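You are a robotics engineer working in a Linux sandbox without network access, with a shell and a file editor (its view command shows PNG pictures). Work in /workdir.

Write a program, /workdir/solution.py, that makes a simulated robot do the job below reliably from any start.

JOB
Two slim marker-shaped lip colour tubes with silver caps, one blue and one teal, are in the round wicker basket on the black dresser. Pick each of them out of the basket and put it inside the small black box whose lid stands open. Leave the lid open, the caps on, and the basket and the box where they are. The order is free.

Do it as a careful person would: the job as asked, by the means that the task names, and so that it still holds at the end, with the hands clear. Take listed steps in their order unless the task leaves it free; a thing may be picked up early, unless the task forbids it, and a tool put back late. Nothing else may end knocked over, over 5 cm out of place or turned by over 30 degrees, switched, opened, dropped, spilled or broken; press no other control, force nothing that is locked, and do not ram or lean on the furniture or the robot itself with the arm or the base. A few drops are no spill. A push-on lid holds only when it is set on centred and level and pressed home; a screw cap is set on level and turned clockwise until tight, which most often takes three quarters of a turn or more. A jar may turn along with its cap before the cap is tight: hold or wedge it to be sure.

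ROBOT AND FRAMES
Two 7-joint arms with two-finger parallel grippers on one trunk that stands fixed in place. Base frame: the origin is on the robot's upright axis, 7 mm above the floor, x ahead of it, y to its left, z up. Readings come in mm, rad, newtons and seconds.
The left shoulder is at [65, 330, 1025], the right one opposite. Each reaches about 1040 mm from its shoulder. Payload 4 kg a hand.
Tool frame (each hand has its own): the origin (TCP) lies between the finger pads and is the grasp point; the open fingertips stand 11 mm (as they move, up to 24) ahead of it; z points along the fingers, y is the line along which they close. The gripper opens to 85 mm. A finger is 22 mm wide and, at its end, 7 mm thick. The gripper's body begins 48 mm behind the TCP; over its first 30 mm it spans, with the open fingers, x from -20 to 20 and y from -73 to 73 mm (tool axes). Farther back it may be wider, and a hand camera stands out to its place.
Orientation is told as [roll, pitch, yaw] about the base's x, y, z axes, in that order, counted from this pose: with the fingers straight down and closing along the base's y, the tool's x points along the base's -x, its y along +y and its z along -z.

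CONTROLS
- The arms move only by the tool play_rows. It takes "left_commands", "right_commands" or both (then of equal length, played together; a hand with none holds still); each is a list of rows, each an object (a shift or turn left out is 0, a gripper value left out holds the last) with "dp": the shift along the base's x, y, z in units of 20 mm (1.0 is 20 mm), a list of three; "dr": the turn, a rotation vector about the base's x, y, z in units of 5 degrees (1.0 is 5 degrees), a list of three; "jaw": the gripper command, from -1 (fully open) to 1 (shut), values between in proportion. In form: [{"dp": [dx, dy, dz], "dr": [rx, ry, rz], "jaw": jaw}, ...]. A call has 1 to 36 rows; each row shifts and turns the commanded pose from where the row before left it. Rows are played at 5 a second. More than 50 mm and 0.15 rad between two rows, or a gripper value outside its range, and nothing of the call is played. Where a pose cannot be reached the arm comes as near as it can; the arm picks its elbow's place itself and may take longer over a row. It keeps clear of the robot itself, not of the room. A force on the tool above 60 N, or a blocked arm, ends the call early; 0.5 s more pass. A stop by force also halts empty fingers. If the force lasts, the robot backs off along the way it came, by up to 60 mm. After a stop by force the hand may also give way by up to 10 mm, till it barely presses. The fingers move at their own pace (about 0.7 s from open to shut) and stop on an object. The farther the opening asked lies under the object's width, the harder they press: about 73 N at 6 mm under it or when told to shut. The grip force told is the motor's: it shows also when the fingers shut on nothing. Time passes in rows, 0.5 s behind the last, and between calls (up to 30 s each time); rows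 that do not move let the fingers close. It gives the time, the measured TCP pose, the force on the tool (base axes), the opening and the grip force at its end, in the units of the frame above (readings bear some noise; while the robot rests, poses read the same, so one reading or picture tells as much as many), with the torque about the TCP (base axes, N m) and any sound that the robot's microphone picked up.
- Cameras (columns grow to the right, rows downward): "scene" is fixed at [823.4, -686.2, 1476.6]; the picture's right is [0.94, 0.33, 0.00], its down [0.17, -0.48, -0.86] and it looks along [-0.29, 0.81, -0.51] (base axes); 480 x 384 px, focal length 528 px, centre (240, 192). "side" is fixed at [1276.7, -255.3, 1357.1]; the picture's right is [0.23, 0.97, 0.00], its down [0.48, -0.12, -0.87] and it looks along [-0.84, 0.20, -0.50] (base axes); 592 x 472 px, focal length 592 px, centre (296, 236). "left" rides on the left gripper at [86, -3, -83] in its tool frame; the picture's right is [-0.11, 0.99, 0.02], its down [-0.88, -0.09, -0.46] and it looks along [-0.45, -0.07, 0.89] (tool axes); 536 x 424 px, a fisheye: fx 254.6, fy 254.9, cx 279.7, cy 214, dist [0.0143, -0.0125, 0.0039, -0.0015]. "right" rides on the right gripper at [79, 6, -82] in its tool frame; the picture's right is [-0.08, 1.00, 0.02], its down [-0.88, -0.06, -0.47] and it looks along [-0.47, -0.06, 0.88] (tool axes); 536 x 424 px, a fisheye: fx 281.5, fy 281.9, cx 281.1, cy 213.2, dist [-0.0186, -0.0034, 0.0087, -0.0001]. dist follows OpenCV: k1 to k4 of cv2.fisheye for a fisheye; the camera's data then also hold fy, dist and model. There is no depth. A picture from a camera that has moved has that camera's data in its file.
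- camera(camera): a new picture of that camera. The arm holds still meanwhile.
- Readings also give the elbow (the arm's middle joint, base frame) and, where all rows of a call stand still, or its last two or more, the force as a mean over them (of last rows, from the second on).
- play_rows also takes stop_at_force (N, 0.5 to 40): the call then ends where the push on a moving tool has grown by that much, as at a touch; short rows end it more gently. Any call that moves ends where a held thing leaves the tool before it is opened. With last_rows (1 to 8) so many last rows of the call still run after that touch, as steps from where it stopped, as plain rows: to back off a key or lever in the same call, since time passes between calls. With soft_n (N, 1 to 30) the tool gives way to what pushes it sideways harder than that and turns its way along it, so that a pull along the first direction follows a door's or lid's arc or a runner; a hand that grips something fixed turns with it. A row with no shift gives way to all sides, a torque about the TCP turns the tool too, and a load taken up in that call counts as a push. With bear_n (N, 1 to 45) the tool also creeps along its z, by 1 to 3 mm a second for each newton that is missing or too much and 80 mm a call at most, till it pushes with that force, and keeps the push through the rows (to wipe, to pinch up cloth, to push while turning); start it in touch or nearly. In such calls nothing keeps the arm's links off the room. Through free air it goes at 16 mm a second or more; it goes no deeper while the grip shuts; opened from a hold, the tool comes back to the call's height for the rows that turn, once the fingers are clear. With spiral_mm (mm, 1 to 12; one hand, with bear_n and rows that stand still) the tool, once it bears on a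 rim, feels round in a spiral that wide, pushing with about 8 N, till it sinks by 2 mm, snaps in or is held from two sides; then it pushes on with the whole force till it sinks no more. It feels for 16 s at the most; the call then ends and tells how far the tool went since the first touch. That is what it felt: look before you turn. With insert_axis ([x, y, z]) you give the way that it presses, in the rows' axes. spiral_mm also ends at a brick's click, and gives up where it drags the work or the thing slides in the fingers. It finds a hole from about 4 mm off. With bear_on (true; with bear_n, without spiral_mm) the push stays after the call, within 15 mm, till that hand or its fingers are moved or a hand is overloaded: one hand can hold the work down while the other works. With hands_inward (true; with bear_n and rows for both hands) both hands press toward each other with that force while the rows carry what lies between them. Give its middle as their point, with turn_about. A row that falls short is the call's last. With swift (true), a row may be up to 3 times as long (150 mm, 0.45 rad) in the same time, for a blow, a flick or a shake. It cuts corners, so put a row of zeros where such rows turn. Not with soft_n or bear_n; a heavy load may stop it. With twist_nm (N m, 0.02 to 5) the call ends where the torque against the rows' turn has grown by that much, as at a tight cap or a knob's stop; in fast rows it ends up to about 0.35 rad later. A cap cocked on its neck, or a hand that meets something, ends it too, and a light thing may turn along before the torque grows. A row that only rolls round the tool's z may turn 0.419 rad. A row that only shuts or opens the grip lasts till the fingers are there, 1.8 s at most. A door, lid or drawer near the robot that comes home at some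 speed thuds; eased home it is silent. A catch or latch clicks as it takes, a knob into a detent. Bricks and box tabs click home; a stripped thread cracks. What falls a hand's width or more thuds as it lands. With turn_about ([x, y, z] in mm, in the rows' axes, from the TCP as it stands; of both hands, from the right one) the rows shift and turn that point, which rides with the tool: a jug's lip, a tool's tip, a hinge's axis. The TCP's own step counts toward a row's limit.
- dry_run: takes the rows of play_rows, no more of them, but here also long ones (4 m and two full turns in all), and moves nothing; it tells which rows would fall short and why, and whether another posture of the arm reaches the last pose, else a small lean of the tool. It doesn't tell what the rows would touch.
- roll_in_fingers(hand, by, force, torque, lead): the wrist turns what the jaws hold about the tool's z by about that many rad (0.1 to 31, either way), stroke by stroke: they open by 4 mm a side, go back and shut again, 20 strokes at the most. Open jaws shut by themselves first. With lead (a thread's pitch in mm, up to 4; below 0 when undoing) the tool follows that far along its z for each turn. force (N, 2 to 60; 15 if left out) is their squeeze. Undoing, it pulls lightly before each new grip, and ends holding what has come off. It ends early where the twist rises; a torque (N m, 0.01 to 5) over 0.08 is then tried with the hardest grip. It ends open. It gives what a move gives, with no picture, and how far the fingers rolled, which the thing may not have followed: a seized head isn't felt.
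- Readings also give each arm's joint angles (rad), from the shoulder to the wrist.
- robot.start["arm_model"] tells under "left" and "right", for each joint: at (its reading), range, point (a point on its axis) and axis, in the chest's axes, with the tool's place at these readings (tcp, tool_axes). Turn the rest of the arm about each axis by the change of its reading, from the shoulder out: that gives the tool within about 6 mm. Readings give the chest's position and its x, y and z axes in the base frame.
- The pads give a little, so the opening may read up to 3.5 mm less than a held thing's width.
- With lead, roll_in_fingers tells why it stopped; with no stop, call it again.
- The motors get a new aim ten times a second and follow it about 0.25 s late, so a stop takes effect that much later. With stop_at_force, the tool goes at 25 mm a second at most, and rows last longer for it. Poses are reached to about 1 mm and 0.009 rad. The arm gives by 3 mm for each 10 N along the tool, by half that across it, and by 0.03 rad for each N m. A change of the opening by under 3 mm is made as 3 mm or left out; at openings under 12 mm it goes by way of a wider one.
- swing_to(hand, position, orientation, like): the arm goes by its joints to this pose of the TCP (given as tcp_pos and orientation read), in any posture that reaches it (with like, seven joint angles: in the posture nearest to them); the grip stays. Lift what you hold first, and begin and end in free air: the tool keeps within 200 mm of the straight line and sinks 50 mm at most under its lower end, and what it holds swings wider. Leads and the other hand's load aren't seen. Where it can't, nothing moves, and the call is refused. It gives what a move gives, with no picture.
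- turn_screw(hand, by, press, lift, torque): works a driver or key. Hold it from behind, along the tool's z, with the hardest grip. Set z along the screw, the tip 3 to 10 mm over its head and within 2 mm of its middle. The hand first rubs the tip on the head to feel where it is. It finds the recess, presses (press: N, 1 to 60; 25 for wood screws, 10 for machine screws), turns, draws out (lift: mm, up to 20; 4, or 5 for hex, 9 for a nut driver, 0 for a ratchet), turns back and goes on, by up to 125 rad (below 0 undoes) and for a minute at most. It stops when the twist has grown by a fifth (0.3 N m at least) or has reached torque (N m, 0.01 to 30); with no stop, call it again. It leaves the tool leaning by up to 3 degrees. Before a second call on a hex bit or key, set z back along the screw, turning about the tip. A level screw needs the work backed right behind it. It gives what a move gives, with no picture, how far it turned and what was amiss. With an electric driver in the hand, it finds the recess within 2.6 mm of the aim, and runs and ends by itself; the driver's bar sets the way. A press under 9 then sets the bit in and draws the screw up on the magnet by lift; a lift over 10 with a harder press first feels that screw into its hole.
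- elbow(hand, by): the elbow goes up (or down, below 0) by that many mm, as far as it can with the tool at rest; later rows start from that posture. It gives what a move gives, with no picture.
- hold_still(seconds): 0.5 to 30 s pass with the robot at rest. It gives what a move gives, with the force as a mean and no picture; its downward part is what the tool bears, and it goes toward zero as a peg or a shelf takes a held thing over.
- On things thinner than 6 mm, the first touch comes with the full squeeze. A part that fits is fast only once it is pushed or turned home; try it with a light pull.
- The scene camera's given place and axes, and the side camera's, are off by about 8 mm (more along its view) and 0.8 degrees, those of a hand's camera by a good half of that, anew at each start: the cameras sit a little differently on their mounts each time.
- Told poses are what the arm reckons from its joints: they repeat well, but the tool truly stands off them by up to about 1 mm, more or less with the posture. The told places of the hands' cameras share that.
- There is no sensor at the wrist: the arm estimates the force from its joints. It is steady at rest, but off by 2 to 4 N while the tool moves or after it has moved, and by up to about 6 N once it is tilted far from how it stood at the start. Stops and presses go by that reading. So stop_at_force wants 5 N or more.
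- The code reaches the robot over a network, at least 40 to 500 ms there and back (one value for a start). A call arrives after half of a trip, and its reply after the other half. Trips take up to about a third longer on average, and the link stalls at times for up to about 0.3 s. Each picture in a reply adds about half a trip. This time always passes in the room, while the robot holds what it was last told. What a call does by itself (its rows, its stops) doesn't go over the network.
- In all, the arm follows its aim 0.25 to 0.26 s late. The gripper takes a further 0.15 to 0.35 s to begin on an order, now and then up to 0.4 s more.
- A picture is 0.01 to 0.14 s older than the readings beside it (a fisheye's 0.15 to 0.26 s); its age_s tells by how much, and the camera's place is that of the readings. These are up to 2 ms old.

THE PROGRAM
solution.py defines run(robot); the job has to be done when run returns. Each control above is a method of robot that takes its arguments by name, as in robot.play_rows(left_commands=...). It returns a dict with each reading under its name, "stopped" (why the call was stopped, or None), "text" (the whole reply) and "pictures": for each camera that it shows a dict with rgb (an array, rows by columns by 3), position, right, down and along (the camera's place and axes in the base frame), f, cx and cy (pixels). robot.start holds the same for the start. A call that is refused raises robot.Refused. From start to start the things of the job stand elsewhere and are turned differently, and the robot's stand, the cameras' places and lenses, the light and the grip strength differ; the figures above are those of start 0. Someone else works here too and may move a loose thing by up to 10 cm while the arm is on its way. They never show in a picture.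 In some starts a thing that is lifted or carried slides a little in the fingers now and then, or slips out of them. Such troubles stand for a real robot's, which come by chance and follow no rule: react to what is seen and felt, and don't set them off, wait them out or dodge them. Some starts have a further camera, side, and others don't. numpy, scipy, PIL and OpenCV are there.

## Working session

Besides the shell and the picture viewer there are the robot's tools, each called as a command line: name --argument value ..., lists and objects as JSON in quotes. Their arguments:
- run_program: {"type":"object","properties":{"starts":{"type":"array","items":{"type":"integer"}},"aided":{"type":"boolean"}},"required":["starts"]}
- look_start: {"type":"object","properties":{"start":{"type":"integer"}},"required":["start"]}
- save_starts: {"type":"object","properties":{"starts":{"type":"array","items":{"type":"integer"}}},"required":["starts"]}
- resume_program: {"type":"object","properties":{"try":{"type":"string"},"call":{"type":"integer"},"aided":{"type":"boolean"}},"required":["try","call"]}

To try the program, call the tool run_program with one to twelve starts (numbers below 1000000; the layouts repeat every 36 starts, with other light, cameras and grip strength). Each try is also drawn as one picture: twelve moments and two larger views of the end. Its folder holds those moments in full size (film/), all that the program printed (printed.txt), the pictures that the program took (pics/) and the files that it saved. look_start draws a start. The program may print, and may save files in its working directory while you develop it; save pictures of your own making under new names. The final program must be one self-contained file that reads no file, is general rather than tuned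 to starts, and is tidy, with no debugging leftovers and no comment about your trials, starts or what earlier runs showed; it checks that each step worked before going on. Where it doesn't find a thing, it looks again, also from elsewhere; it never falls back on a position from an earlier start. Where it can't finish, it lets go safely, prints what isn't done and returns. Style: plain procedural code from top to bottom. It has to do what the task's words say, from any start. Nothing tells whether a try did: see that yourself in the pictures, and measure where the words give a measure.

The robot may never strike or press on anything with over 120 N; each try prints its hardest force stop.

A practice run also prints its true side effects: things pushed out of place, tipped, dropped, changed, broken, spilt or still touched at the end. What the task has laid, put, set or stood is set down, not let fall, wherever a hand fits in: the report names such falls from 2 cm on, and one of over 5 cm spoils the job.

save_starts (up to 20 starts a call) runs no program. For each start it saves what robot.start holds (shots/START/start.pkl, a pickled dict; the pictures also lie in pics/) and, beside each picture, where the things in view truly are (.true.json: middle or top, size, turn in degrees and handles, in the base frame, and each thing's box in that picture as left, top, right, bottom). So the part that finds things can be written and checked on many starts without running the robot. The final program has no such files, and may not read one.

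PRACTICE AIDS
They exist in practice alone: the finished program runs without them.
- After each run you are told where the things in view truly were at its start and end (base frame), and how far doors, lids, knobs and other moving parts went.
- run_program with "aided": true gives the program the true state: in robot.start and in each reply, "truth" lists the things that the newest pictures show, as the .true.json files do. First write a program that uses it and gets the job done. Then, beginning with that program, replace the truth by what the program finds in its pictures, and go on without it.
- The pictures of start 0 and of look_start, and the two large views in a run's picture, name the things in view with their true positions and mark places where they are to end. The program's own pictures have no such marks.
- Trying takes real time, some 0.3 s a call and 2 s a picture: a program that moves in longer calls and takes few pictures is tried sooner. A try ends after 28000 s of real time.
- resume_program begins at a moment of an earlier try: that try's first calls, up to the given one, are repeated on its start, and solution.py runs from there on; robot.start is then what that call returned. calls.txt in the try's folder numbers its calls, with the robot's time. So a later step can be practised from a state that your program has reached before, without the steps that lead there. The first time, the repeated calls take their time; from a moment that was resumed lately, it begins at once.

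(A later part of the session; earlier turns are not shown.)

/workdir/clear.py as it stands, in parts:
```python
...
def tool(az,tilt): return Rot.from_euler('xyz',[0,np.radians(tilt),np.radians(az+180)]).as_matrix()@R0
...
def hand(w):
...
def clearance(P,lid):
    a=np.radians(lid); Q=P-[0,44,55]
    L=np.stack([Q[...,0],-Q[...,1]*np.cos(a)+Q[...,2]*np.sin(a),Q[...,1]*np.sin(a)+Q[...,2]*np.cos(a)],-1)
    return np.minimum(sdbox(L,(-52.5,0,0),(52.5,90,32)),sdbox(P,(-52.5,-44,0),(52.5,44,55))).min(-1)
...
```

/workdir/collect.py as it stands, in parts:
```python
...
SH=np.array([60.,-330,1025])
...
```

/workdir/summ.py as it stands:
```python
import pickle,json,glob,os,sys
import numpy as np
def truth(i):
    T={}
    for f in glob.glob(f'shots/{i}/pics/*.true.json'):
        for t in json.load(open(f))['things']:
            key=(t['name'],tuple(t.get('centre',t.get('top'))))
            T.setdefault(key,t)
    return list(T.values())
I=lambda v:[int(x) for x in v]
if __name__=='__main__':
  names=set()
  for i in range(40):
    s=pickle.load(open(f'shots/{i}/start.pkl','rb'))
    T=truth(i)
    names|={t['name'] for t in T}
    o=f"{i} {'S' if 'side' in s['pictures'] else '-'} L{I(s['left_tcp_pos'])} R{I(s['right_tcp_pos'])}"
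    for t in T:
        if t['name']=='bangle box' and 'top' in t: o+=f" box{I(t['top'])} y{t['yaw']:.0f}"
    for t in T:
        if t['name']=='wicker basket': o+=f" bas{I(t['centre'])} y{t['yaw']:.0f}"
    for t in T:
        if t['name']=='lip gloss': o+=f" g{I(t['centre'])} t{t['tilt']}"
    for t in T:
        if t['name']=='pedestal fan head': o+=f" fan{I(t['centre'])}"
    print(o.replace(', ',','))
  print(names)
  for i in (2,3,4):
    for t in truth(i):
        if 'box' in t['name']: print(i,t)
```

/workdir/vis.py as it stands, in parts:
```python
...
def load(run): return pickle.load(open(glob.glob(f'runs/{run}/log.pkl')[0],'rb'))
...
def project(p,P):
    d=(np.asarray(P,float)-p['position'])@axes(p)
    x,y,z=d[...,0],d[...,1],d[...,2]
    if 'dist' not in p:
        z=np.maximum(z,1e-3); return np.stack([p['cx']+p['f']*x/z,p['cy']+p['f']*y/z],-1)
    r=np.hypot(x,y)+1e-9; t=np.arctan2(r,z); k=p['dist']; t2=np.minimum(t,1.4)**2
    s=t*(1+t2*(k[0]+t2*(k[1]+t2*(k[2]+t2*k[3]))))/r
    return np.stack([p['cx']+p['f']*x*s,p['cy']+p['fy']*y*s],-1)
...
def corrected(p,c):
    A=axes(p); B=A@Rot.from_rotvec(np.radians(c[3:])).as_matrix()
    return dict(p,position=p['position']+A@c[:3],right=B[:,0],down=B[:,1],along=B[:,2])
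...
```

View /workdir/pics/s.png

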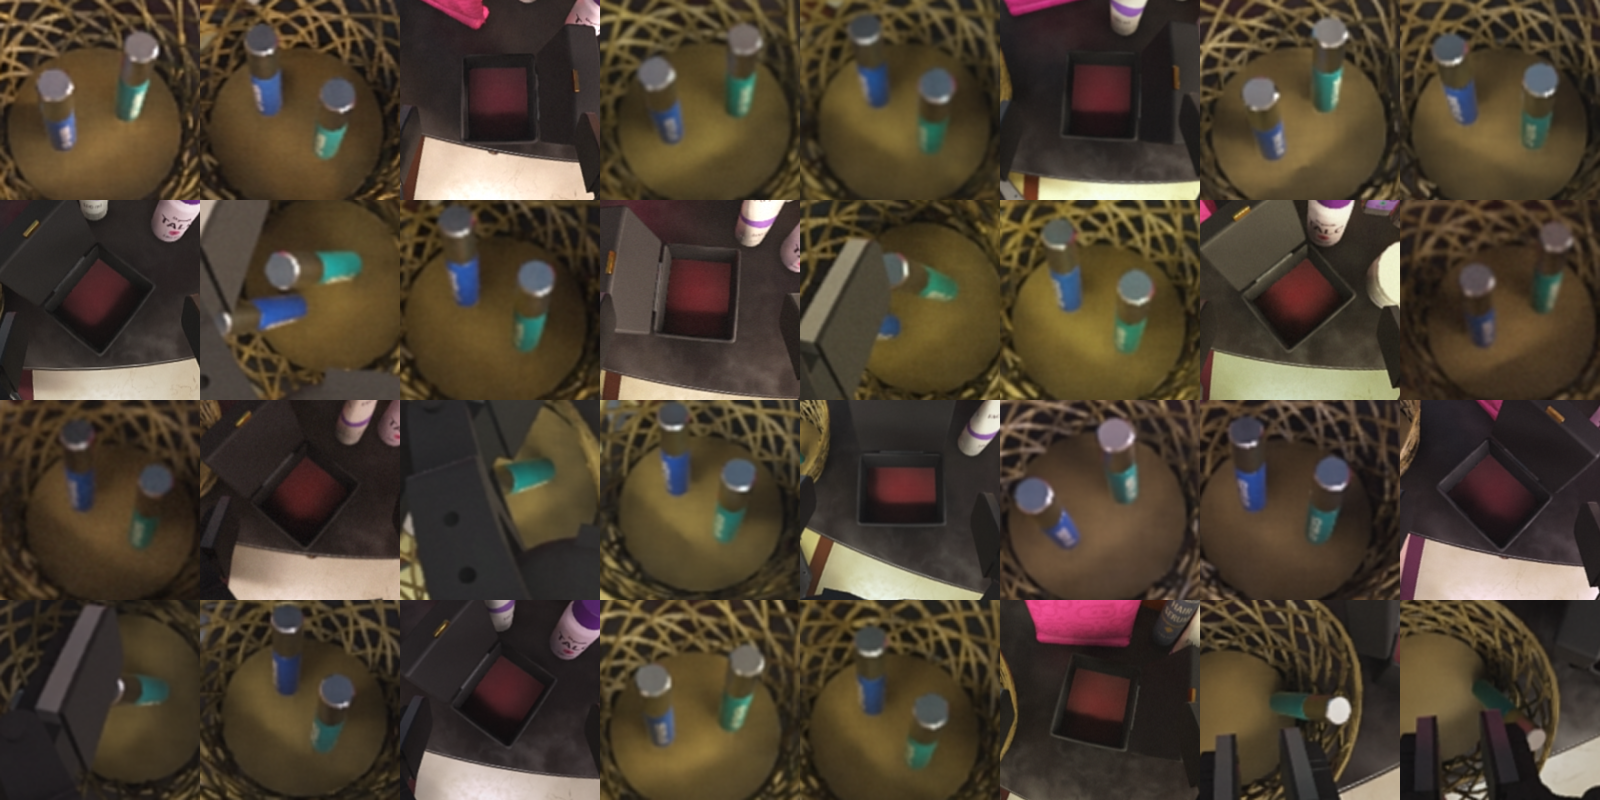

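```bash
cd /workdir; cat > clear2.py <<'E'
from clear import *
def tubeclear(P,F,a):
    d=P-F; s=d@a; r=np.linalg.norm(d-s[...,None]*a,axis=-1)
    q=np.stack([r-9,np.abs(s-49)-49],-1)
    return (np.linalg.norm(np.maximum(q,0),axis=-1)+np.minimum(q.max(-1),0)).min(-1)
H=hand(28)
def options(box,yaw,lid,SH,c,leans,reach=731,gmax=52):
    Rb=Rot.from_euler('z',yaw,degrees=True).as_matrix(); o=np.array([box[0],box[1],box[2]-4])
    az0=np.degrees(np.arctan2(o[1]-SH[1],o[0]-SH[0])); out=[]
    poses=[(np.array([x,y,4.]),np.array([0,0,1.])) for x in (-35,-17,0,17,35) for y in (-27,-9,9)]
    for al in leans:
        for sx in (-1,1):
            for u,rim in (((sx*.707,-.707),(sx*39.5,-31)),):
                a=np.array([*(np.array(u)*np.sin(np.radians(al))),np.cos(np.radians(al))]); z=4+9*np.sin(np.radians(al))
                poses.append((np.array([*rim,55])-a*(55-z)/a[2],a))
    for F,a in poses:
        A=Rb@a; Q=Rot.align_vectors([A],[[0,0,1]])[0].as_matrix()
        for d in range(-70,71,7):
            for t in np.arange(15,gmax+1,1.):
                R=Q@tool(az0+d,t); tcp=o+Rb@F+A*(98-c)-R@[-9,0,22]
                if np.linalg.norm(tcp-309.6*R[:,2]-SH)>reach: continue
                P=((tcp+H@R.T)-o)@Rb
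                out.append((clearance(P,lid),F,a,P,d,t)); break
    out.sort(key=lambda x:-x[0]); return out[:60]
def pair(out):
    best=(-99,)
    for A in out:
        if A[0]<=best[0]: break
        for B in out:
            if B[0]<=best[0]: break
            if np.linalg.norm(A[1]-B[1])<24: continue
            v=min(A[0],B[0],tubeclear(B[3],A[1],A[2])+2)
            if v>best[0]: best=(round(v,1),[(X[1][:2].astype(int).tolist(),int(np.degrees(np.arccos(X[2][2]))),X[4],int(X[5])) for X in (A,B)])
    return best
if __name__=='__main__':
  SR=np.array([60,-330,1025.])
  for n,b,y,l in ((3,[905,-70,865],58,97),(23,[905,-83,882],65,97),(25,[870,-98,874],130,97),(28,[817,-51,867],100,97),(33,[863,-113,871],114,110),('x',[900,-70,880],105,97),('y',[900,-70,880],85,97)):
    for c,leans in ((20,()),(28,()),(28,(15,25,35))):
        print(n,c,leans,pair(options(b,y,l,SR,c,leans)))
E
python3 clear2.py
```

```text
3 20 () (np.float64(12.1), [([0, -27], 0, 35, 50), ([-35, -27], 0, 42, 52)])
3 28 () (np.float64(11.1), [([0, -27], 0, 35, 50), ([-35, -27], 0, 42, 51)])
3 28 (15, 25, 35) (np.float64(11.1), [([0, -27], 0, 35, 50), ([-35, -27], 0, 42, 51)])
23 20 () (np.float64(3.3), [([0, -27], 0, 35, 51), ([-35, -27], 0, 35, 46)])
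23 28 () (np.float64(2.3), [([0, -27], 0, 35, 50), ([-35, -27], 0, 35, 46)])
23 28 (15, 25, 35) (np.float64(2.3), [([-16, -8], 35, -42, 51), ([0, -27], 0, 35, 50)])
25 20 () (np.float64(6.9), [([35, -9], 0, 21, 29), ([17, -27], 0, -14, 33)])
25 28 () (np.float64(3.6), [([35, -9], 0, 7, 27), ([17, -27], 0, -14, 32)])
25 28 (15, 25, 35) (np.float64(3.6), [([35, -9], 0, 7, 27), ([17, -27], 0, -14, 32)])
28 20 () (np.float64(17.1), [([17, -9], 0, -7, 24), ([-35, -9], 0, 0, 23)])
28 28 () (np.float64(9.2), [([-35, -9], 0, -7, 22), ([17, -9], 0, -7, 24)])
28 28 (15, 25, 35) (np.float64(13.3), [([30, -21], 14, -28, 48), ([-30, -21], 14, 7, 36)])
33 20 () (np.float64(22.2), [([35, 9], 0, 7, 24), ([-35, 9], 0, 7, 26)])
33 28 () (np.float64(15.6), [([35, 9], 0, 7, 24), ([-17, 9], 0, 7, 25)])
33 28 (15, 25, 35) (np.float64(15.6), [([35, 9], 0, 7, 24), ([-17, 9], 0, 7, 25)])
x 20 () (np.float64(0.4), [([-35, -9], 0, 0, 36), ([35, -9], 0, 0, 37)])
x 28 () (np.float64(-3.9), [([35, -27], 0, -21, 44), ([-35, -9], 0, 7, 36)])
x 28 (15, 25, 35) (np.float64(-3.5), [([-30, -21], 14, 7, 52), ([35, -27], 0, -21, 44)])
y 20 () (np.float64(-0.4), [([-35, -27], 0, 7, 38), ([0, -9], 0, -21, 39)])
y 28 () (np.float64(-2.9), [([-17, -27], 0, 14, 39), ([-35, -9], 0, -7, 34)])
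y 28 (15, 25, 35) (np.float64(-2.9), [([-17, -27], 0, 14, 39), ([-35, -9], 0, -7, 34)])
```

```bash
cd /workdir; cat > t3.py <<'E'
from vis import *
from summ import truth
C=pickle.load(open('cal005.pkl','rb'))
np.set_printoptions(precision=2,suppress=True,linewidth=200)
def samp(p,P):
    L=np.log(cv2.GaussianBlur(p['rgb'].astype('f4'),(0,0),0.7)+10)
    uv=project(p,P).astype('f4'); return cv2.remap(L,uv[None,:,0],uv[None,:,1],1)[0]
def ch(L): return np.stack([L[:,1]-L[:,0],L[:,2]-L[:,1],L.max(1)],1)
im=np.zeros((700,900,3),'u1')
def plot(c,col):
    for a,b,_ in c: cv2.circle(im,(int(450+a*250),int(350-b*250)),1,col,-1)
rng=np.random.default_rng(0)
for s in (1,2,4,5,7,8,9,10,11,16,19):
    L=load(f'005_start{s}'); V=[l for l in L if l['tag'] in('box','tubes')]
    T=V[-1]['T']; p=corrected(V[5]['pic'],C[s][0]+C[s][6])
    ts=sorted([np.array(t['centre']) for t in T['lip gloss']],key=lambda c:-c[1])
    for c,col in zip(ts,((255,80,0),(150,255,0))):
        plot(ch(samp(p,c+rng.uniform(-1,1,(60,3))*[4,4,15]-[0,0,5])),col)
        plot(ch(samp(p,c+rng.uniform(-1,1,(15,3))*[4,4,0]+[0,0,62])),(200,200,200))
    m=(ts[0]+ts[-1])/2; a=rng.uniform(0,6.28,60)
    plot(ch(samp(p,m+np.c_[42*np.cos(a),42*np.sin(a),0*a-36])),(0,200,255))
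    p=corrected(V[0]['pic'],C[s][0]+C[s][1]); b=np.array(T['bangle box'][0]['centre']); Rb=Rot.from_euler('z',T['bangle box'][0]['yaw'],degrees=True).as_matrix()
    plot(ch(samp(p,b+(rng.uniform(-1,1,(100,3))*[40,33,0])@Rb.T)),(0,0,255))
    plot(ch(samp(p,b+(rng.uniform(-1,1,(60,3))*[40,8,0]+[0,-70,0])@Rb.T)),(90,90,90))
    ld=T.get('bangle box lid')
    if ld: plot(ch(samp(p,np.array(ld[0]['handles'][0])+(rng.uniform(-1,1,(20,3))*[9,1,0])@Rb.T)),(255,0,255))
    if ld and s in (1,2,4,5,8): 
        o=b-[0,0,4]; a=np.radians(ld[0]['now']); f=lambda P:(lambda Q:np.array([Q[0],-Q[1]*np.cos(a)+Q[2]*np.sin(a),Q[1]*np.sin(a)+Q[2]*np.cos(a)]))((np.array(P)-o)@Rb-[0,44,55])
        print(f(ld[0]['centre']),f(ld[0]['handles'][0]),f(ld[0]['pivot']))
for k in np.arange(-1.5,1.6,.5):
    cv2.line(im,(int(450+k*250),0),(int(450+k*250),700),(50,50,50)); cv2.line(im,(0,int(350-k*250)),(900,int(350-k*250)),(50,50,50))
cv2.imwrite('pics/s.png',im)
E
python3 t3.py
```

```text
[ 0.38 45.05 16.99] [ 0.43 90.52  3.33] [ 0.11 -0.03 -0.17]
[-0.17 43.86 16.92] [-0.05 90.37  3.15] [0.23 0.   0.01]
[-0.9  44.79 16.02] [-0.75 90.08  3.39] [-1.04  0.06  0.18]
[-1.38 44.71 16.63] [-1.11 90.77  2.66] [-1.06  0.89 -0.62]
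[ 0.01 44.59 17.26] [ 0.64 90.64  3.43] [0.22 1.26 0.54]
```

View /workdir/pics/s.png

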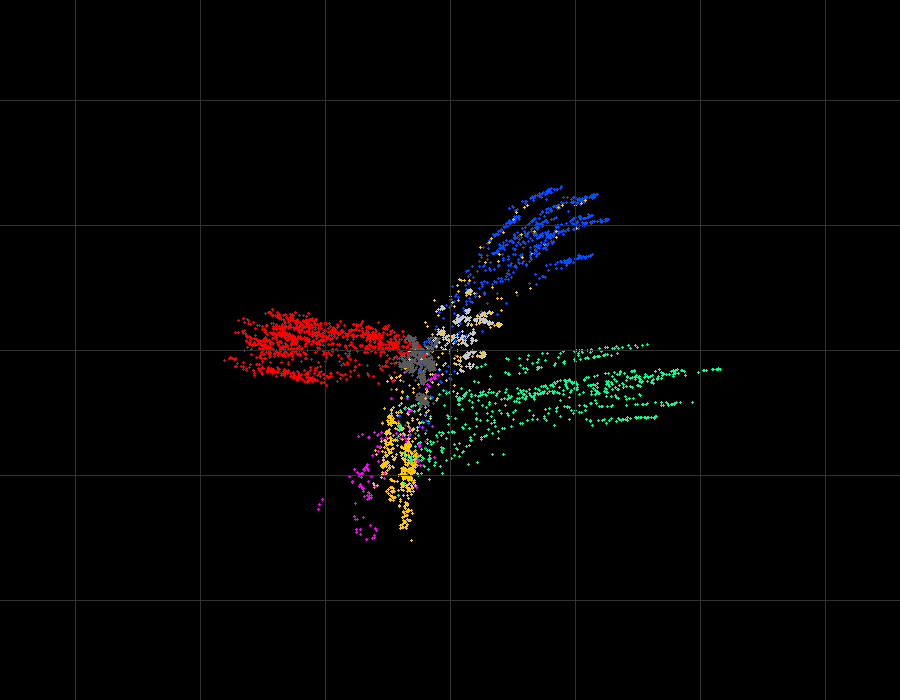

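```bash
cd /workdir && ls && cat collect.py && cat vis.py && cat summ.py
```

```text
cal005.pkl
clear.py
clear2.py
collect.py
exp1.py
kin.py
mont.py
pics
runs
sheet.py
shots
solution.py
start0
summ.py
t1.py
t2.py
t3.py
vis.py
import numpy as np, pickle, time
from scipy.spatial.transform import Rotation as Rot
R0=np.diag([-1.,1,-1])
SH=np.array([60.,-330,1025])
def tool(az,tilt,roll=0): return Rot.from_euler('xyz',[0,np.radians(tilt),np.radians(az+180)]).as_matrix()@R0@Rot.from_euler('z',roll,degrees=True).as_matrix()
def pose(r): return np.array(r['right_tcp_pos']),Rot.from_euler('xyz',r['right_orientation']).as_matrix()@R0
def ori(R): return Rot.from_matrix(R@R0).as_euler('xyz').tolist()
def azim(p): return np.degrees(np.arctan2(p[1]-SH[1],p[0]-SH[0]))
def hd(az): return np.array([np.cos(np.radians(az)),np.sin(np.radians(az)),0])
def block(x,y,z,step=9):
    g=[np.linspace(a,b,int(np.ceil((b-a)/step))+1) for a,b in (x,y,z)]
    P=np.stack(np.meshgrid(*g,indexing='ij'),-1).reshape(-1,3)
    on=sum(((P[:,i]==g[i][0])|(P[:,i]==g[i][-1])).astype(int) for i in range(3))
    return P[on>=1]
def hand(w):
    parts=[]
    for s in (-1,1):
        m=np.array([1,s,1])
        parts.append(block((-11,11),(w/2,w/2+13),(-15,24))*m)
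        parts.append(block((-19,19),(w/2,w/2+13),(-60,-15))*m)
        for f in np.linspace(0,1,8):
            y=(w/2+30)*(1-f)+(59+w/5)*f; z=-20-48*f
            parts.append(np.array([[x,y,z] for x in (-14,0,14)])*m)
    parts+= [block((-20,20),(-42,42),(-100,-48),14),block((-52,-30),(-15,15),(-119,-82)),block((65,98),(-15,15),(-111,-80),16)]
    a=np.linspace(0,2*np.pi,24,endpoint=False)
    for z in range(-100,-220,-15): parts.append(np.c_[40*np.cos(a),40*np.sin(a),np.full(24,z)])
    return np.vstack(parts)
def sdbox(P,lo,hi):
    q=np.maximum(np.array(lo)-P,P-np.array(hi))
    return np.linalg.norm(np.maximum(q,0),axis=-1)+np.minimum(q.max(-1),0)
H=hand(30)
def clearance(P,lid,other):
    a=np.radians(lid); Q=P-[0,44,55]
    L=np.stack([Q[...,0],-Q[...,1]*np.cos(a)+Q[...,2]*np.sin(a),Q[...,1]*np.sin(a)+Q[...,2]*np.cos(a)],-1)
    c=np.minimum(sdbox(L,(-52.5,0,0),(52.5,90,32)),sdbox(P,(-52.5,-44,0),(52.5,44,55))).min(-1)
    if other is not None: c=min(c,sdbox(P,(other[0]-8,other[1]-8,0),(other[0]+8,other[1]+8,102)).min())
    return c
def reach(p,R): return np.linalg.norm(p-309.6*R[:,2]-SH)
def plan(o,yaw,lid,slot,other):
    Rb=Rot.from_euler('z',yaw,degrees=True).as_matrix(); best=(-99,)
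    for c in (32,22):
      for d in range(-30,51,10):
        for t in np.arange(25,51,1.):
            R=tool(azim(o)+d,t); S=o+np.array([*slot,102])@Rb.T
            tcp=S+[0,0,-c]-R@[-9,0,22]
            if reach(tcp,R)>(728 if t>35 else 720): continue
            cl=clearance(((tcp+H@R.T)-o)@Rb,lid,other)
            s=min(cl,12)+c*0.2-abs(d)*0.02
            if s>best[0]: best=(s,cl,c,azim(o)+d,t,tcp)
            break
    return best
def run(robot):
    S={'r':robot.start}; LOG=[]; T={}
    np.set_printoptions(precision=1,suppress=True,linewidth=200)
    def upd(r):
        tr=r.get('truth',[])
        for name in ('lip gloss','lip gloss cap','wicker basket','bangle box','bangle box lid'):
            ts=[t for t in tr if t['name']==name]
            if name=='bangle box':
                for t in ts:
                    if 'top' in t: t['centre']=t['top']
                    else: t['centre']=[*t['centre'][:2],t['foot_top_z'][0]+4]
                ts=ts[:1]
            if ts:
                key=lambda ts:sorted((tuple(t['centre']),t.get('tilt') or 0) for t in ts)
                if name not in T or key(ts)!=key(T[name]):
                    if name!='lip gloss cap': print('  TRUE',name,[(t['centre'],t.get('tilt'),t.get('yaw'),t.get('now')) for t in ts])
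                T[name]=ts
    def move(p1,R1,step=40,jaw=None,**kw):
        p,R=pose(S['r']); d=np.array(p1)-p; w=Rot.from_matrix(R1@R.T).as_rotvec()
        n=int(max(1,np.ceil(np.linalg.norm(d)/step),np.ceil(np.linalg.norm(w)/0.13)))
        rows=[{'dp':(d/n/20).tolist(),'dr':(np.degrees(w)/n/5).tolist()} for _ in range(n)]
        if jaw is not None: rows[0]['jaw']=jaw
        r=robot.play_rows(right_commands=rows,**kw); S['r']=r
        p,R=pose(r)
        print('move',r['time_s'],np.array(p1),'err',p-p1,np.degrees(Rot.from_matrix(R1@R.T).as_rotvec()),(r['stopped'] or '')[:90],'F',r['right_wrist_force'],'o',r['right_opening'],r['right_gripper_force'],'q',np.array(r['right_joint angles']))
        return r
    def jaw(mm):
        r=robot.play_rows(right_commands=[{'jaw':1-2*mm/85}]); S['r']=r
        print('jaw',mm,r['time_s'],r['right_opening'],r['right_gripper_force'],r['right_wrist_force'],r['stopped'])
        return r
    def cam(tag,c='right'):
        r=robot.camera(camera=c); upd(r)
        LOG.append(dict(tag=tag,cam=c,pic=r['pictures'][c],pose=pose(S['r']),opening=S['r']['right_opening'],truth=r['truth'],T=dict(T)))
    def view(tag,c,daz,t,back,h,roll=0):
        az=azim(c)+daz; p=np.array([*(c-back*hd(az))[:2],z0+h])
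        while reach(p,tool(az,t))>722:
            if t<58: t+=2
            else: p-=8*hd(azim(c))
        move(p,tool(az,t,roll)); cam(tag)
    upd(robot.start)
    for c,p in robot.start['pictures'].items(): LOG.append(dict(tag='start',cam=c,pic=p,truth=robot.start['truth']))
    try:
        S['r']=robot.swing_to(hand='right',position=[410,-420,1200],orientation=ori(tool(-15,55)),like=[0,0,0,1.4,0,1.0,0])
        cam('survey')
        move([440,-340,1200],tool(45,60)); cam('survey')
        cam('survey','scene')
        z0=T['bangle box'][0]['centre'][2]-4
        m=np.mean([t['centre'] for t in T['lip gloss']],0); b=np.array(T['bangle box'][0]['centre'])
        view('box',b,35,45,40,205); view('box',b,0,55,80,235,-50); view('box',b,0,55,80,235,50); view('box',b,-20,45,40,205)
        view('tubes',m,-20,50,100,205); view('tubes',m,45,50,100,205)
        other=None
        for k in range(2):
            bx=T['bangle box'][0]; o=np.array(bx['centre'])-[0,0,4]; yaw=bx['yaw']; lid=T['bangle box lid'][0]['now'] if 'bangle box lid' in T else 98
            ex=hd(yaw); sg=1 if ex@(o-SH)>0 else -1
            slot=(sg*28*(1 if k==0 else -1),-20)
            _,cl,c,az,t,tcp=plan(o,yaw,lid,slot,other); print('plan',cl,c,az-azim(o),t,lid)
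            if cl<2: return
            def target():
                ts=[np.array(x['centre']) for x in T['lip gloss'] if np.linalg.norm((np.array(x['centre'])-T['bangle box'][0]['centre'])[:2])>60]
                return min(ts,key=lambda x:np.linalg.norm(x-S.get('g',SH)))
            for it in range(4):
                g=S['g']=target(); R=tool(azim(g),t); p=np.array([g[0],g[1],z0+103-c])-R@[-9,0,22]
                move(p+[0,0,90]-70*hd(azim(g)),R,jaw=1-2*45/85); cam('pre0')
                if np.linalg.norm(target()-g)>2: continue
                move(p-55*R[:,2],R); cam('pre1')
                if np.linalg.norm(target()-g)>2: continue
                move(p,R,step=15); cam('at')
                if np.linalg.norm(target()-g)<=2: break
                move(p-55*R[:,2],R)
            r=jaw(15); cam('grip')
            r=move(p+[0,0,145],R,step=25); cam('lift')
            if r['right_opening']<16.5: cam('lost','scene'); view('lost',g,0,45,80,205); return
            for it in range(3):
                bx=T['bangle box'][0]; o=np.array(bx['centre'])-[0,0,4]; yaw=bx['yaw']
                Rb=Rot.from_euler('z',yaw,degrees=True).as_matrix(); R=tool(az,t)
                tcp=o+Rb@[*slot,102-c]-R@[-9,0,22]
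                for off,tag in ((np.array([0,0,145])-80*hd(az),'carry'),(np.array([0,0,145]),'over'),(np.array([0,0,65]),'enter')):
                    t2=t
                    while reach(tcp+off,tool(az,t2))>728 and t2<75: t2+=1
                    r=move(tcp+off,tool(az,t2),step=30); cam(tag)
                    if r['right_opening']<16.5: cam('lost','scene'); view('lost',(o+m)/2,0,45,80,205); return
                if np.linalg.norm(np.array(T['bangle box'][0]['centre'])-bx['centre'])<2: break
            move(tcp+[0,0,20],R,step=15); cam('low')
            r=move(tcp+[0,0,-6],R,step=4,stop_at_force=5); cam('down')
            jaw(30); cam('open')
            p,_=pose(S['r']); t2=t
            while reach(p+[0,0,50],tool(az,t2))>728 and t2<75: t2+=1
            move(p+[0,0,50],tool(az,t2),step=15)
            other=slot; S['g']=SH
            view('after',o,0,45,70,205)
        jaw(85); cam('final'); view('final',o,35,45,70,205)
    finally:
        pickle.dump(LOG,open('log.pkl','wb'))
import numpy as np, cv2, pickle, glob
from scipy.spatial.transform import Rotation as Rot
from scipy.optimize import least_squares
def load(run): return pickle.load(open(glob.glob(f'runs/{run}/log.pkl')[0],'rb'))
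def axes(p): return np.array([p['right'],p['down'],p['along']]).T
def project(p,P):
    d=(np.asarray(P,float)-p['position'])@axes(p)
    x,y,z=d[...,0],d[...,1],d[...,2]
    if 'dist' not in p:
        z=np.maximum(z,1e-3); return np.stack([p['cx']+p['f']*x/z,p['cy']+p['f']*y/z],-1)
    r=np.hypot(x,y)+1e-9; t=np.arctan2(r,z); k=p['dist']; t2=np.minimum(t,1.4)**2
    s=t*(1+t2*(k[0]+t2*(k[1]+t2*(k[2]+t2*k[3]))))/r
    return np.stack([p['cx']+p['f']*x*s,p['cy']+p['fy']*y*s],-1)
def rays(p,uv):
    uv=np.asarray(uv,float); x=(uv[...,0]-p['cx'])/p['f']; y=(uv[...,1]-p['cy'])/p.get('fy',p['f'])
    if 'dist' not in p: d=np.stack([x,y,np.ones_like(x)],-1); d/=np.linalg.norm(d,axis=-1,keepdims=True)
    else:
        rd=np.hypot(x,y)+1e-9; t=rd.copy(); k=p['dist']
        for _ in range(6):
            t2=t*t; t=rd/(1+t2*(k[0]+t2*(k[1]+t2*(k[2]+t2*k[3]))))
        d=np.stack([x/rd*np.sin(t),y/rd*np.sin(t),np.cos(t)],-1)
    return d
def corrected(p,c):
    A=axes(p); B=A@Rot.from_rotvec(np.radians(c[3:])).as_matrix()
    return dict(p,position=p['position']+A@c[:3],right=B[:,0],down=B[:,1],along=B[:,2])
def feats(p):
    g=cv2.cvtColor(p['rgb'],cv2.COLOR_RGB2GRAY); g=(255*(g/255.)**0.7).astype('u1')
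    k,d=cv2.SIFT_create(contrastThreshold=0.015,enable_precise_upscale=True).detectAndCompute(g,None)
    d=np.sqrt(d/d.sum(1,keepdims=True))
    uv=np.array([x.pt for x in k]); return uv,rays(p,uv),d
def calibrate(pics,verbose=False):
    F=[feats(p) for p in pics]; M=[]
    for i in range(len(pics)):
        for j in range(i):
            a=F[i][1]@axes(pics[i]).T; b=F[j][1]@axes(pics[j]).T; t=pics[i]['position']-pics[j]['position']
            if np.linalg.norm(t)<25: continue
            n=np.cross(t,a); n/=np.linalg.norm(n,axis=1,keepdims=True)
            D=2-2*F[i][2]@F[j][2].T
            D[np.abs(n@b.T)>0.06]=9
            m=D.argmin(1); s=np.partition(D,1,axis=1)
            ok=(s[:,0]<0.6*s[:,1])&(s[:,0]<0.2)&(D.argmin(0)[m]==np.arange(len(m)))&(np.linalg.norm(F[i][0]-F[j][0][m],axis=1)>4)
            M.append((i,j,F[i][1][ok],F[j][1][m[ok]]))
    N=len(pics)
    sig=np.r_[[4.]*3,[0.4]*3,np.tile([0.5]*3+[0.1]*3,N)]
    def res(x):
        c=(x*sig).reshape(-1,6)
        Q=[corrected(p,c[0]+c[k+1]) for k,p in enumerate(pics)]; o=[]
        for i,j,a,b in M:
            a=a@axes(Q[i]).T; b=b@axes(Q[j]).T; t=Q[i]['position']-Q[j]['position']; t/=np.linalg.norm(t)
            na=np.cross(t,a); nb=np.cross(t,b)
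            o.append(270*(na*b).sum(1)/np.sqrt((na**2).sum(1)+(nb**2).sum(1)))
        return np.concatenate(o)
    x=np.zeros(len(sig))
    for sc in (4,2,1,0.6,0.5,0.4,0.4,0.4):
        r=res(x); J=np.array([(res(x+0.01*e)-r)/0.01 for e in np.eye(len(x))]).T
        w=1/(sc*sc+r*r)/2
        Hh=(J.T*w)@J+np.eye(len(x))
        x=x-np.linalg.solve(Hh,(J.T*w)@r+x)
    r=res(x); c=(x*sig).reshape(-1,6)
    np.set_printoptions(precision=2,suppress=True,linewidth=200)
    if verbose: print('n',len(r),'inl',(abs(r)<1).sum(),'med',np.median(abs(r)).round(2),c[0],'sd',(np.sqrt(np.diag(np.linalg.inv(Hh)))*sig)[:3],'view rms',c[1:,:3].std().round(2),c[1:,3:].std().round(2))
    return c
if __name__=='__main__':
    import time
    C={}
    for s in (1,2,4,5,7,8,9,10,11,16,19):
        L=load(f'005_start{s}'); print(s)
        P=[l['pic'] for l in L if l['tag'] in('box','tubes')]
        t=time.time(); C[s]=calibrate(P,True); calibrate([P[k] for k in (0,3,4,5)],True)
        P=[l['pic'] for l in L if l['tag'] in('pre0','after','final')]
        if len(P)>4: calibrate(P,True)
    pickle.dump(C,open('cal005.pkl','wb'))
import pickle,json,glob,os,sys
import numpy as np
def truth(i):
    T={}
    for f in glob.glob(f'shots/{i}/pics/*.true.json'):
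        for t in json.load(open(f))['things']:
            key=(t['name'],tuple(t.get('centre',t.get('top'))))
            T.setdefault(key,t)
    return list(T.values())
I=lambda v:[int(x) for x in v]
if __name__=='__main__':
  names=set()
  for i in range(40):
    s=pickle.load(open(f'shots/{i}/start.pkl','rb'))
    T=truth(i)
    names|={t['name'] for t in T}
    o=f"{i} {'S' if 'side' in s['pictures'] else '-'} L{I(s['left_tcp_pos'])} R{I(s['right_tcp_pos'])}"
    for t in T:
        if t['name']=='bangle box' and 'top' in t: o+=f" box{I(t['top'])} y{t['yaw']:.0f}"
    for t in T:
        if t['name']=='wicker basket': o+=f" bas{I(t['centre'])} y{t['yaw']:.0f}"
    for t in T:
        if t['name']=='lip gloss': o+=f" g{I(t['centre'])} t{t['tilt']}"
    for t in T:
        if t['name']=='pedestal fan head': o+=f" fan{I(t['centre'])}"
    print(o.replace(', ',','))
  print(names)
  for i in (2,3,4):
    for t in truth(i):
        if 'box' in t['name']: print(i,t)
```

```bash
cd /workdir && cat clear2.py && cat kin.py && cat sheet.py && ls runs && ls runs/005_start1 runs/005_start1/pics | head -60
```

```text
from clear import *
def tubeclear(P,F,a):
    d=P-F; s=d@a; r=np.linalg.norm(d-s[...,None]*a,axis=-1)
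    q=np.stack([r-9,np.abs(s-49)-49],-1)
    return (np.linalg.norm(np.maximum(q,0),axis=-1)+np.minimum(q.max(-1),0)).min(-1)
H=hand(28)
def options(box,yaw,lid,SH,c,leans,reach=731,gmax=52):
    Rb=Rot.from_euler('z',yaw,degrees=True).as_matrix(); o=np.array([box[0],box[1],box[2]-4])
    az0=np.degrees(np.arctan2(o[1]-SH[1],o[0]-SH[0])); out=[]
    poses=[(np.array([x,y,4.]),np.array([0,0,1.])) for x in (-35,-17,0,17,35) for y in (-27,-9,9)]
    for al in leans:
        for sx in (-1,1):
            for u,rim in (((sx*.707,-.707),(sx*39.5,-31)),):
                a=np.array([*(np.array(u)*np.sin(np.radians(al))),np.cos(np.radians(al))]); z=4+9*np.sin(np.radians(al))
                poses.append((np.array([*rim,55])-a*(55-z)/a[2],a))
    for F,a in poses:
        A=Rb@a; Q=Rot.align_vectors([A],[[0,0,1]])[0].as_matrix()
        for d in range(-70,71,7):
            for t in np.arange(15,gmax+1,1.):
                R=Q@tool(az0+d,t); tcp=o+Rb@F+A*(98-c)-R@[-9,0,22]
                if np.linalg.norm(tcp-309.6*R[:,2]-SH)>reach: continue
                P=((tcp+H@R.T)-o)@Rb
                out.append((clearance(P,lid),F,a,P,d,t)); break
    out.sort(key=lambda x:-x[0]); return out[:60]
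def pair(out):
    best=(-99,)
    for A in out:
        if A[0]<=best[0]: break
        for B in out:
            if B[0]<=best[0]: break
            if np.linalg.norm(A[1]-B[1])<24: continue
            v=min(A[0],B[0],tubeclear(B[3],A[1],A[2])+2)
            if v>best[0]: best=(round(v,1),[(X[1][:2].astype(int).tolist(),int(np.degrees(np.arccos(X[2][2]))),X[4],int(X[5])) for X in (A,B)])
    return best
if __name__=='__main__':
  SR=np.array([60,-330,1025.])
  for n,b,y,l in ((3,[905,-70,865],58,97),(23,[905,-83,882],65,97),(25,[870,-98,874],130,97),(28,[817,-51,867],100,97),(33,[863,-113,871],114,110),('x',[900,-70,880],105,97),('y',[900,-70,880],85,97)):
    for c,leans in ((20,()),(28,()),(28,(15,25,35))):
        print(n,c,leans,pair(options(b,y,l,SR,c,leans)))
import numpy as np
from scipy.spatial.transform import Rotation as Rot
def fk(model,q,chest=np.array([0,0,1025.])):
    R=np.eye(3); t=np.zeros(3); pts=[]; axes=[]
    for at,p,a,qi in zip(model['at'],model['point'],model['axis'],q):
        p=R@np.array(p)+t; a=R@np.array(a); a/=np.linalg.norm(a)
        pts.append(p+chest); axes.append(a)
        D=Rot.from_rotvec(a*(qi-at)).as_matrix()
        R=D@R; t=D@(t-p)+p
    return R@np.array(model['tcp'])+t+chest, R@np.array(model['tool_axes']).T, np.array(pts), np.array(axes)
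import sys,cv2,numpy as np,glob
def sheet(files,out,cols=3,scale=1.0,gamma=1.0):
    ims=[]
    for f in files:
        im=cv2.imread(f) if isinstance(f,str) else f
        im=cv2.resize(im,(int(536*scale),int(424*scale)),interpolation=cv2.INTER_CUBIC if scale>1 else cv2.INTER_AREA)
        if gamma!=1: im=(255*(im/255.)**gamma).astype(np.uint8)
        if isinstance(f,str): cv2.putText(im,f.split('/')[1][-9:]+' '+f.split('/')[-1][:5],(5,15),0,0.5,(0,255,0),1)
        ims.append(im)
    while len(ims)%cols: ims.append(np.zeros_like(ims[0]))
    cv2.imwrite(out,np.vstack([np.hstack(ims[k:k+cols]) for k in range(0,len(ims),cols)]))
if __name__=='__main__':
    d=glob.glob(f'runs/{sys.argv[1]}*')[0]
    fs=sorted(glob.glob(d+'/pics/*_right.png'))
    idx=[int(x) for x in sys.argv[2:]]
    sheet([fs[i] for i in idx],'pics/s.png')
003_start0
004_start0
005_start1
005_start10
005_start11
005_start16
005_start19
005_start2
005_start4
005_start5
005_start6
005_start7
005_start8
005_start9
runs/005_start1:
calls.txt
film
film.png
log.pkl
pics
printed.txt
solution.py

runs/005_start1/pics:
000_left.json
000_left.png
000_right.json
000_right.png
000_scene.json
000_scene.png
000_side.json
000_side.png
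003_right.json
003_right.png
005_right.json
005_right.png
006_scene.json
006_scene.png
009_right.json
009_right.png
011_right.json
011_right.png
014_right.json
014_right.png
016_right.json
016_right.png
018_right.json
018_right.png
021_right.json
021_right.png
023_right.json
023_right.png
025_right.json
025_right.png
028_right.json
028_right.png
030_right.json
030_right.png
032_right.json
032_right.png
035_right.json
035_right.png
037_right.json
037_right.png
039_right.json
039_right.png
041_right.json
041_right.png
044_right.json
044_right.png
046_right.json
046_right.png
050_right.json
050_right.png
```

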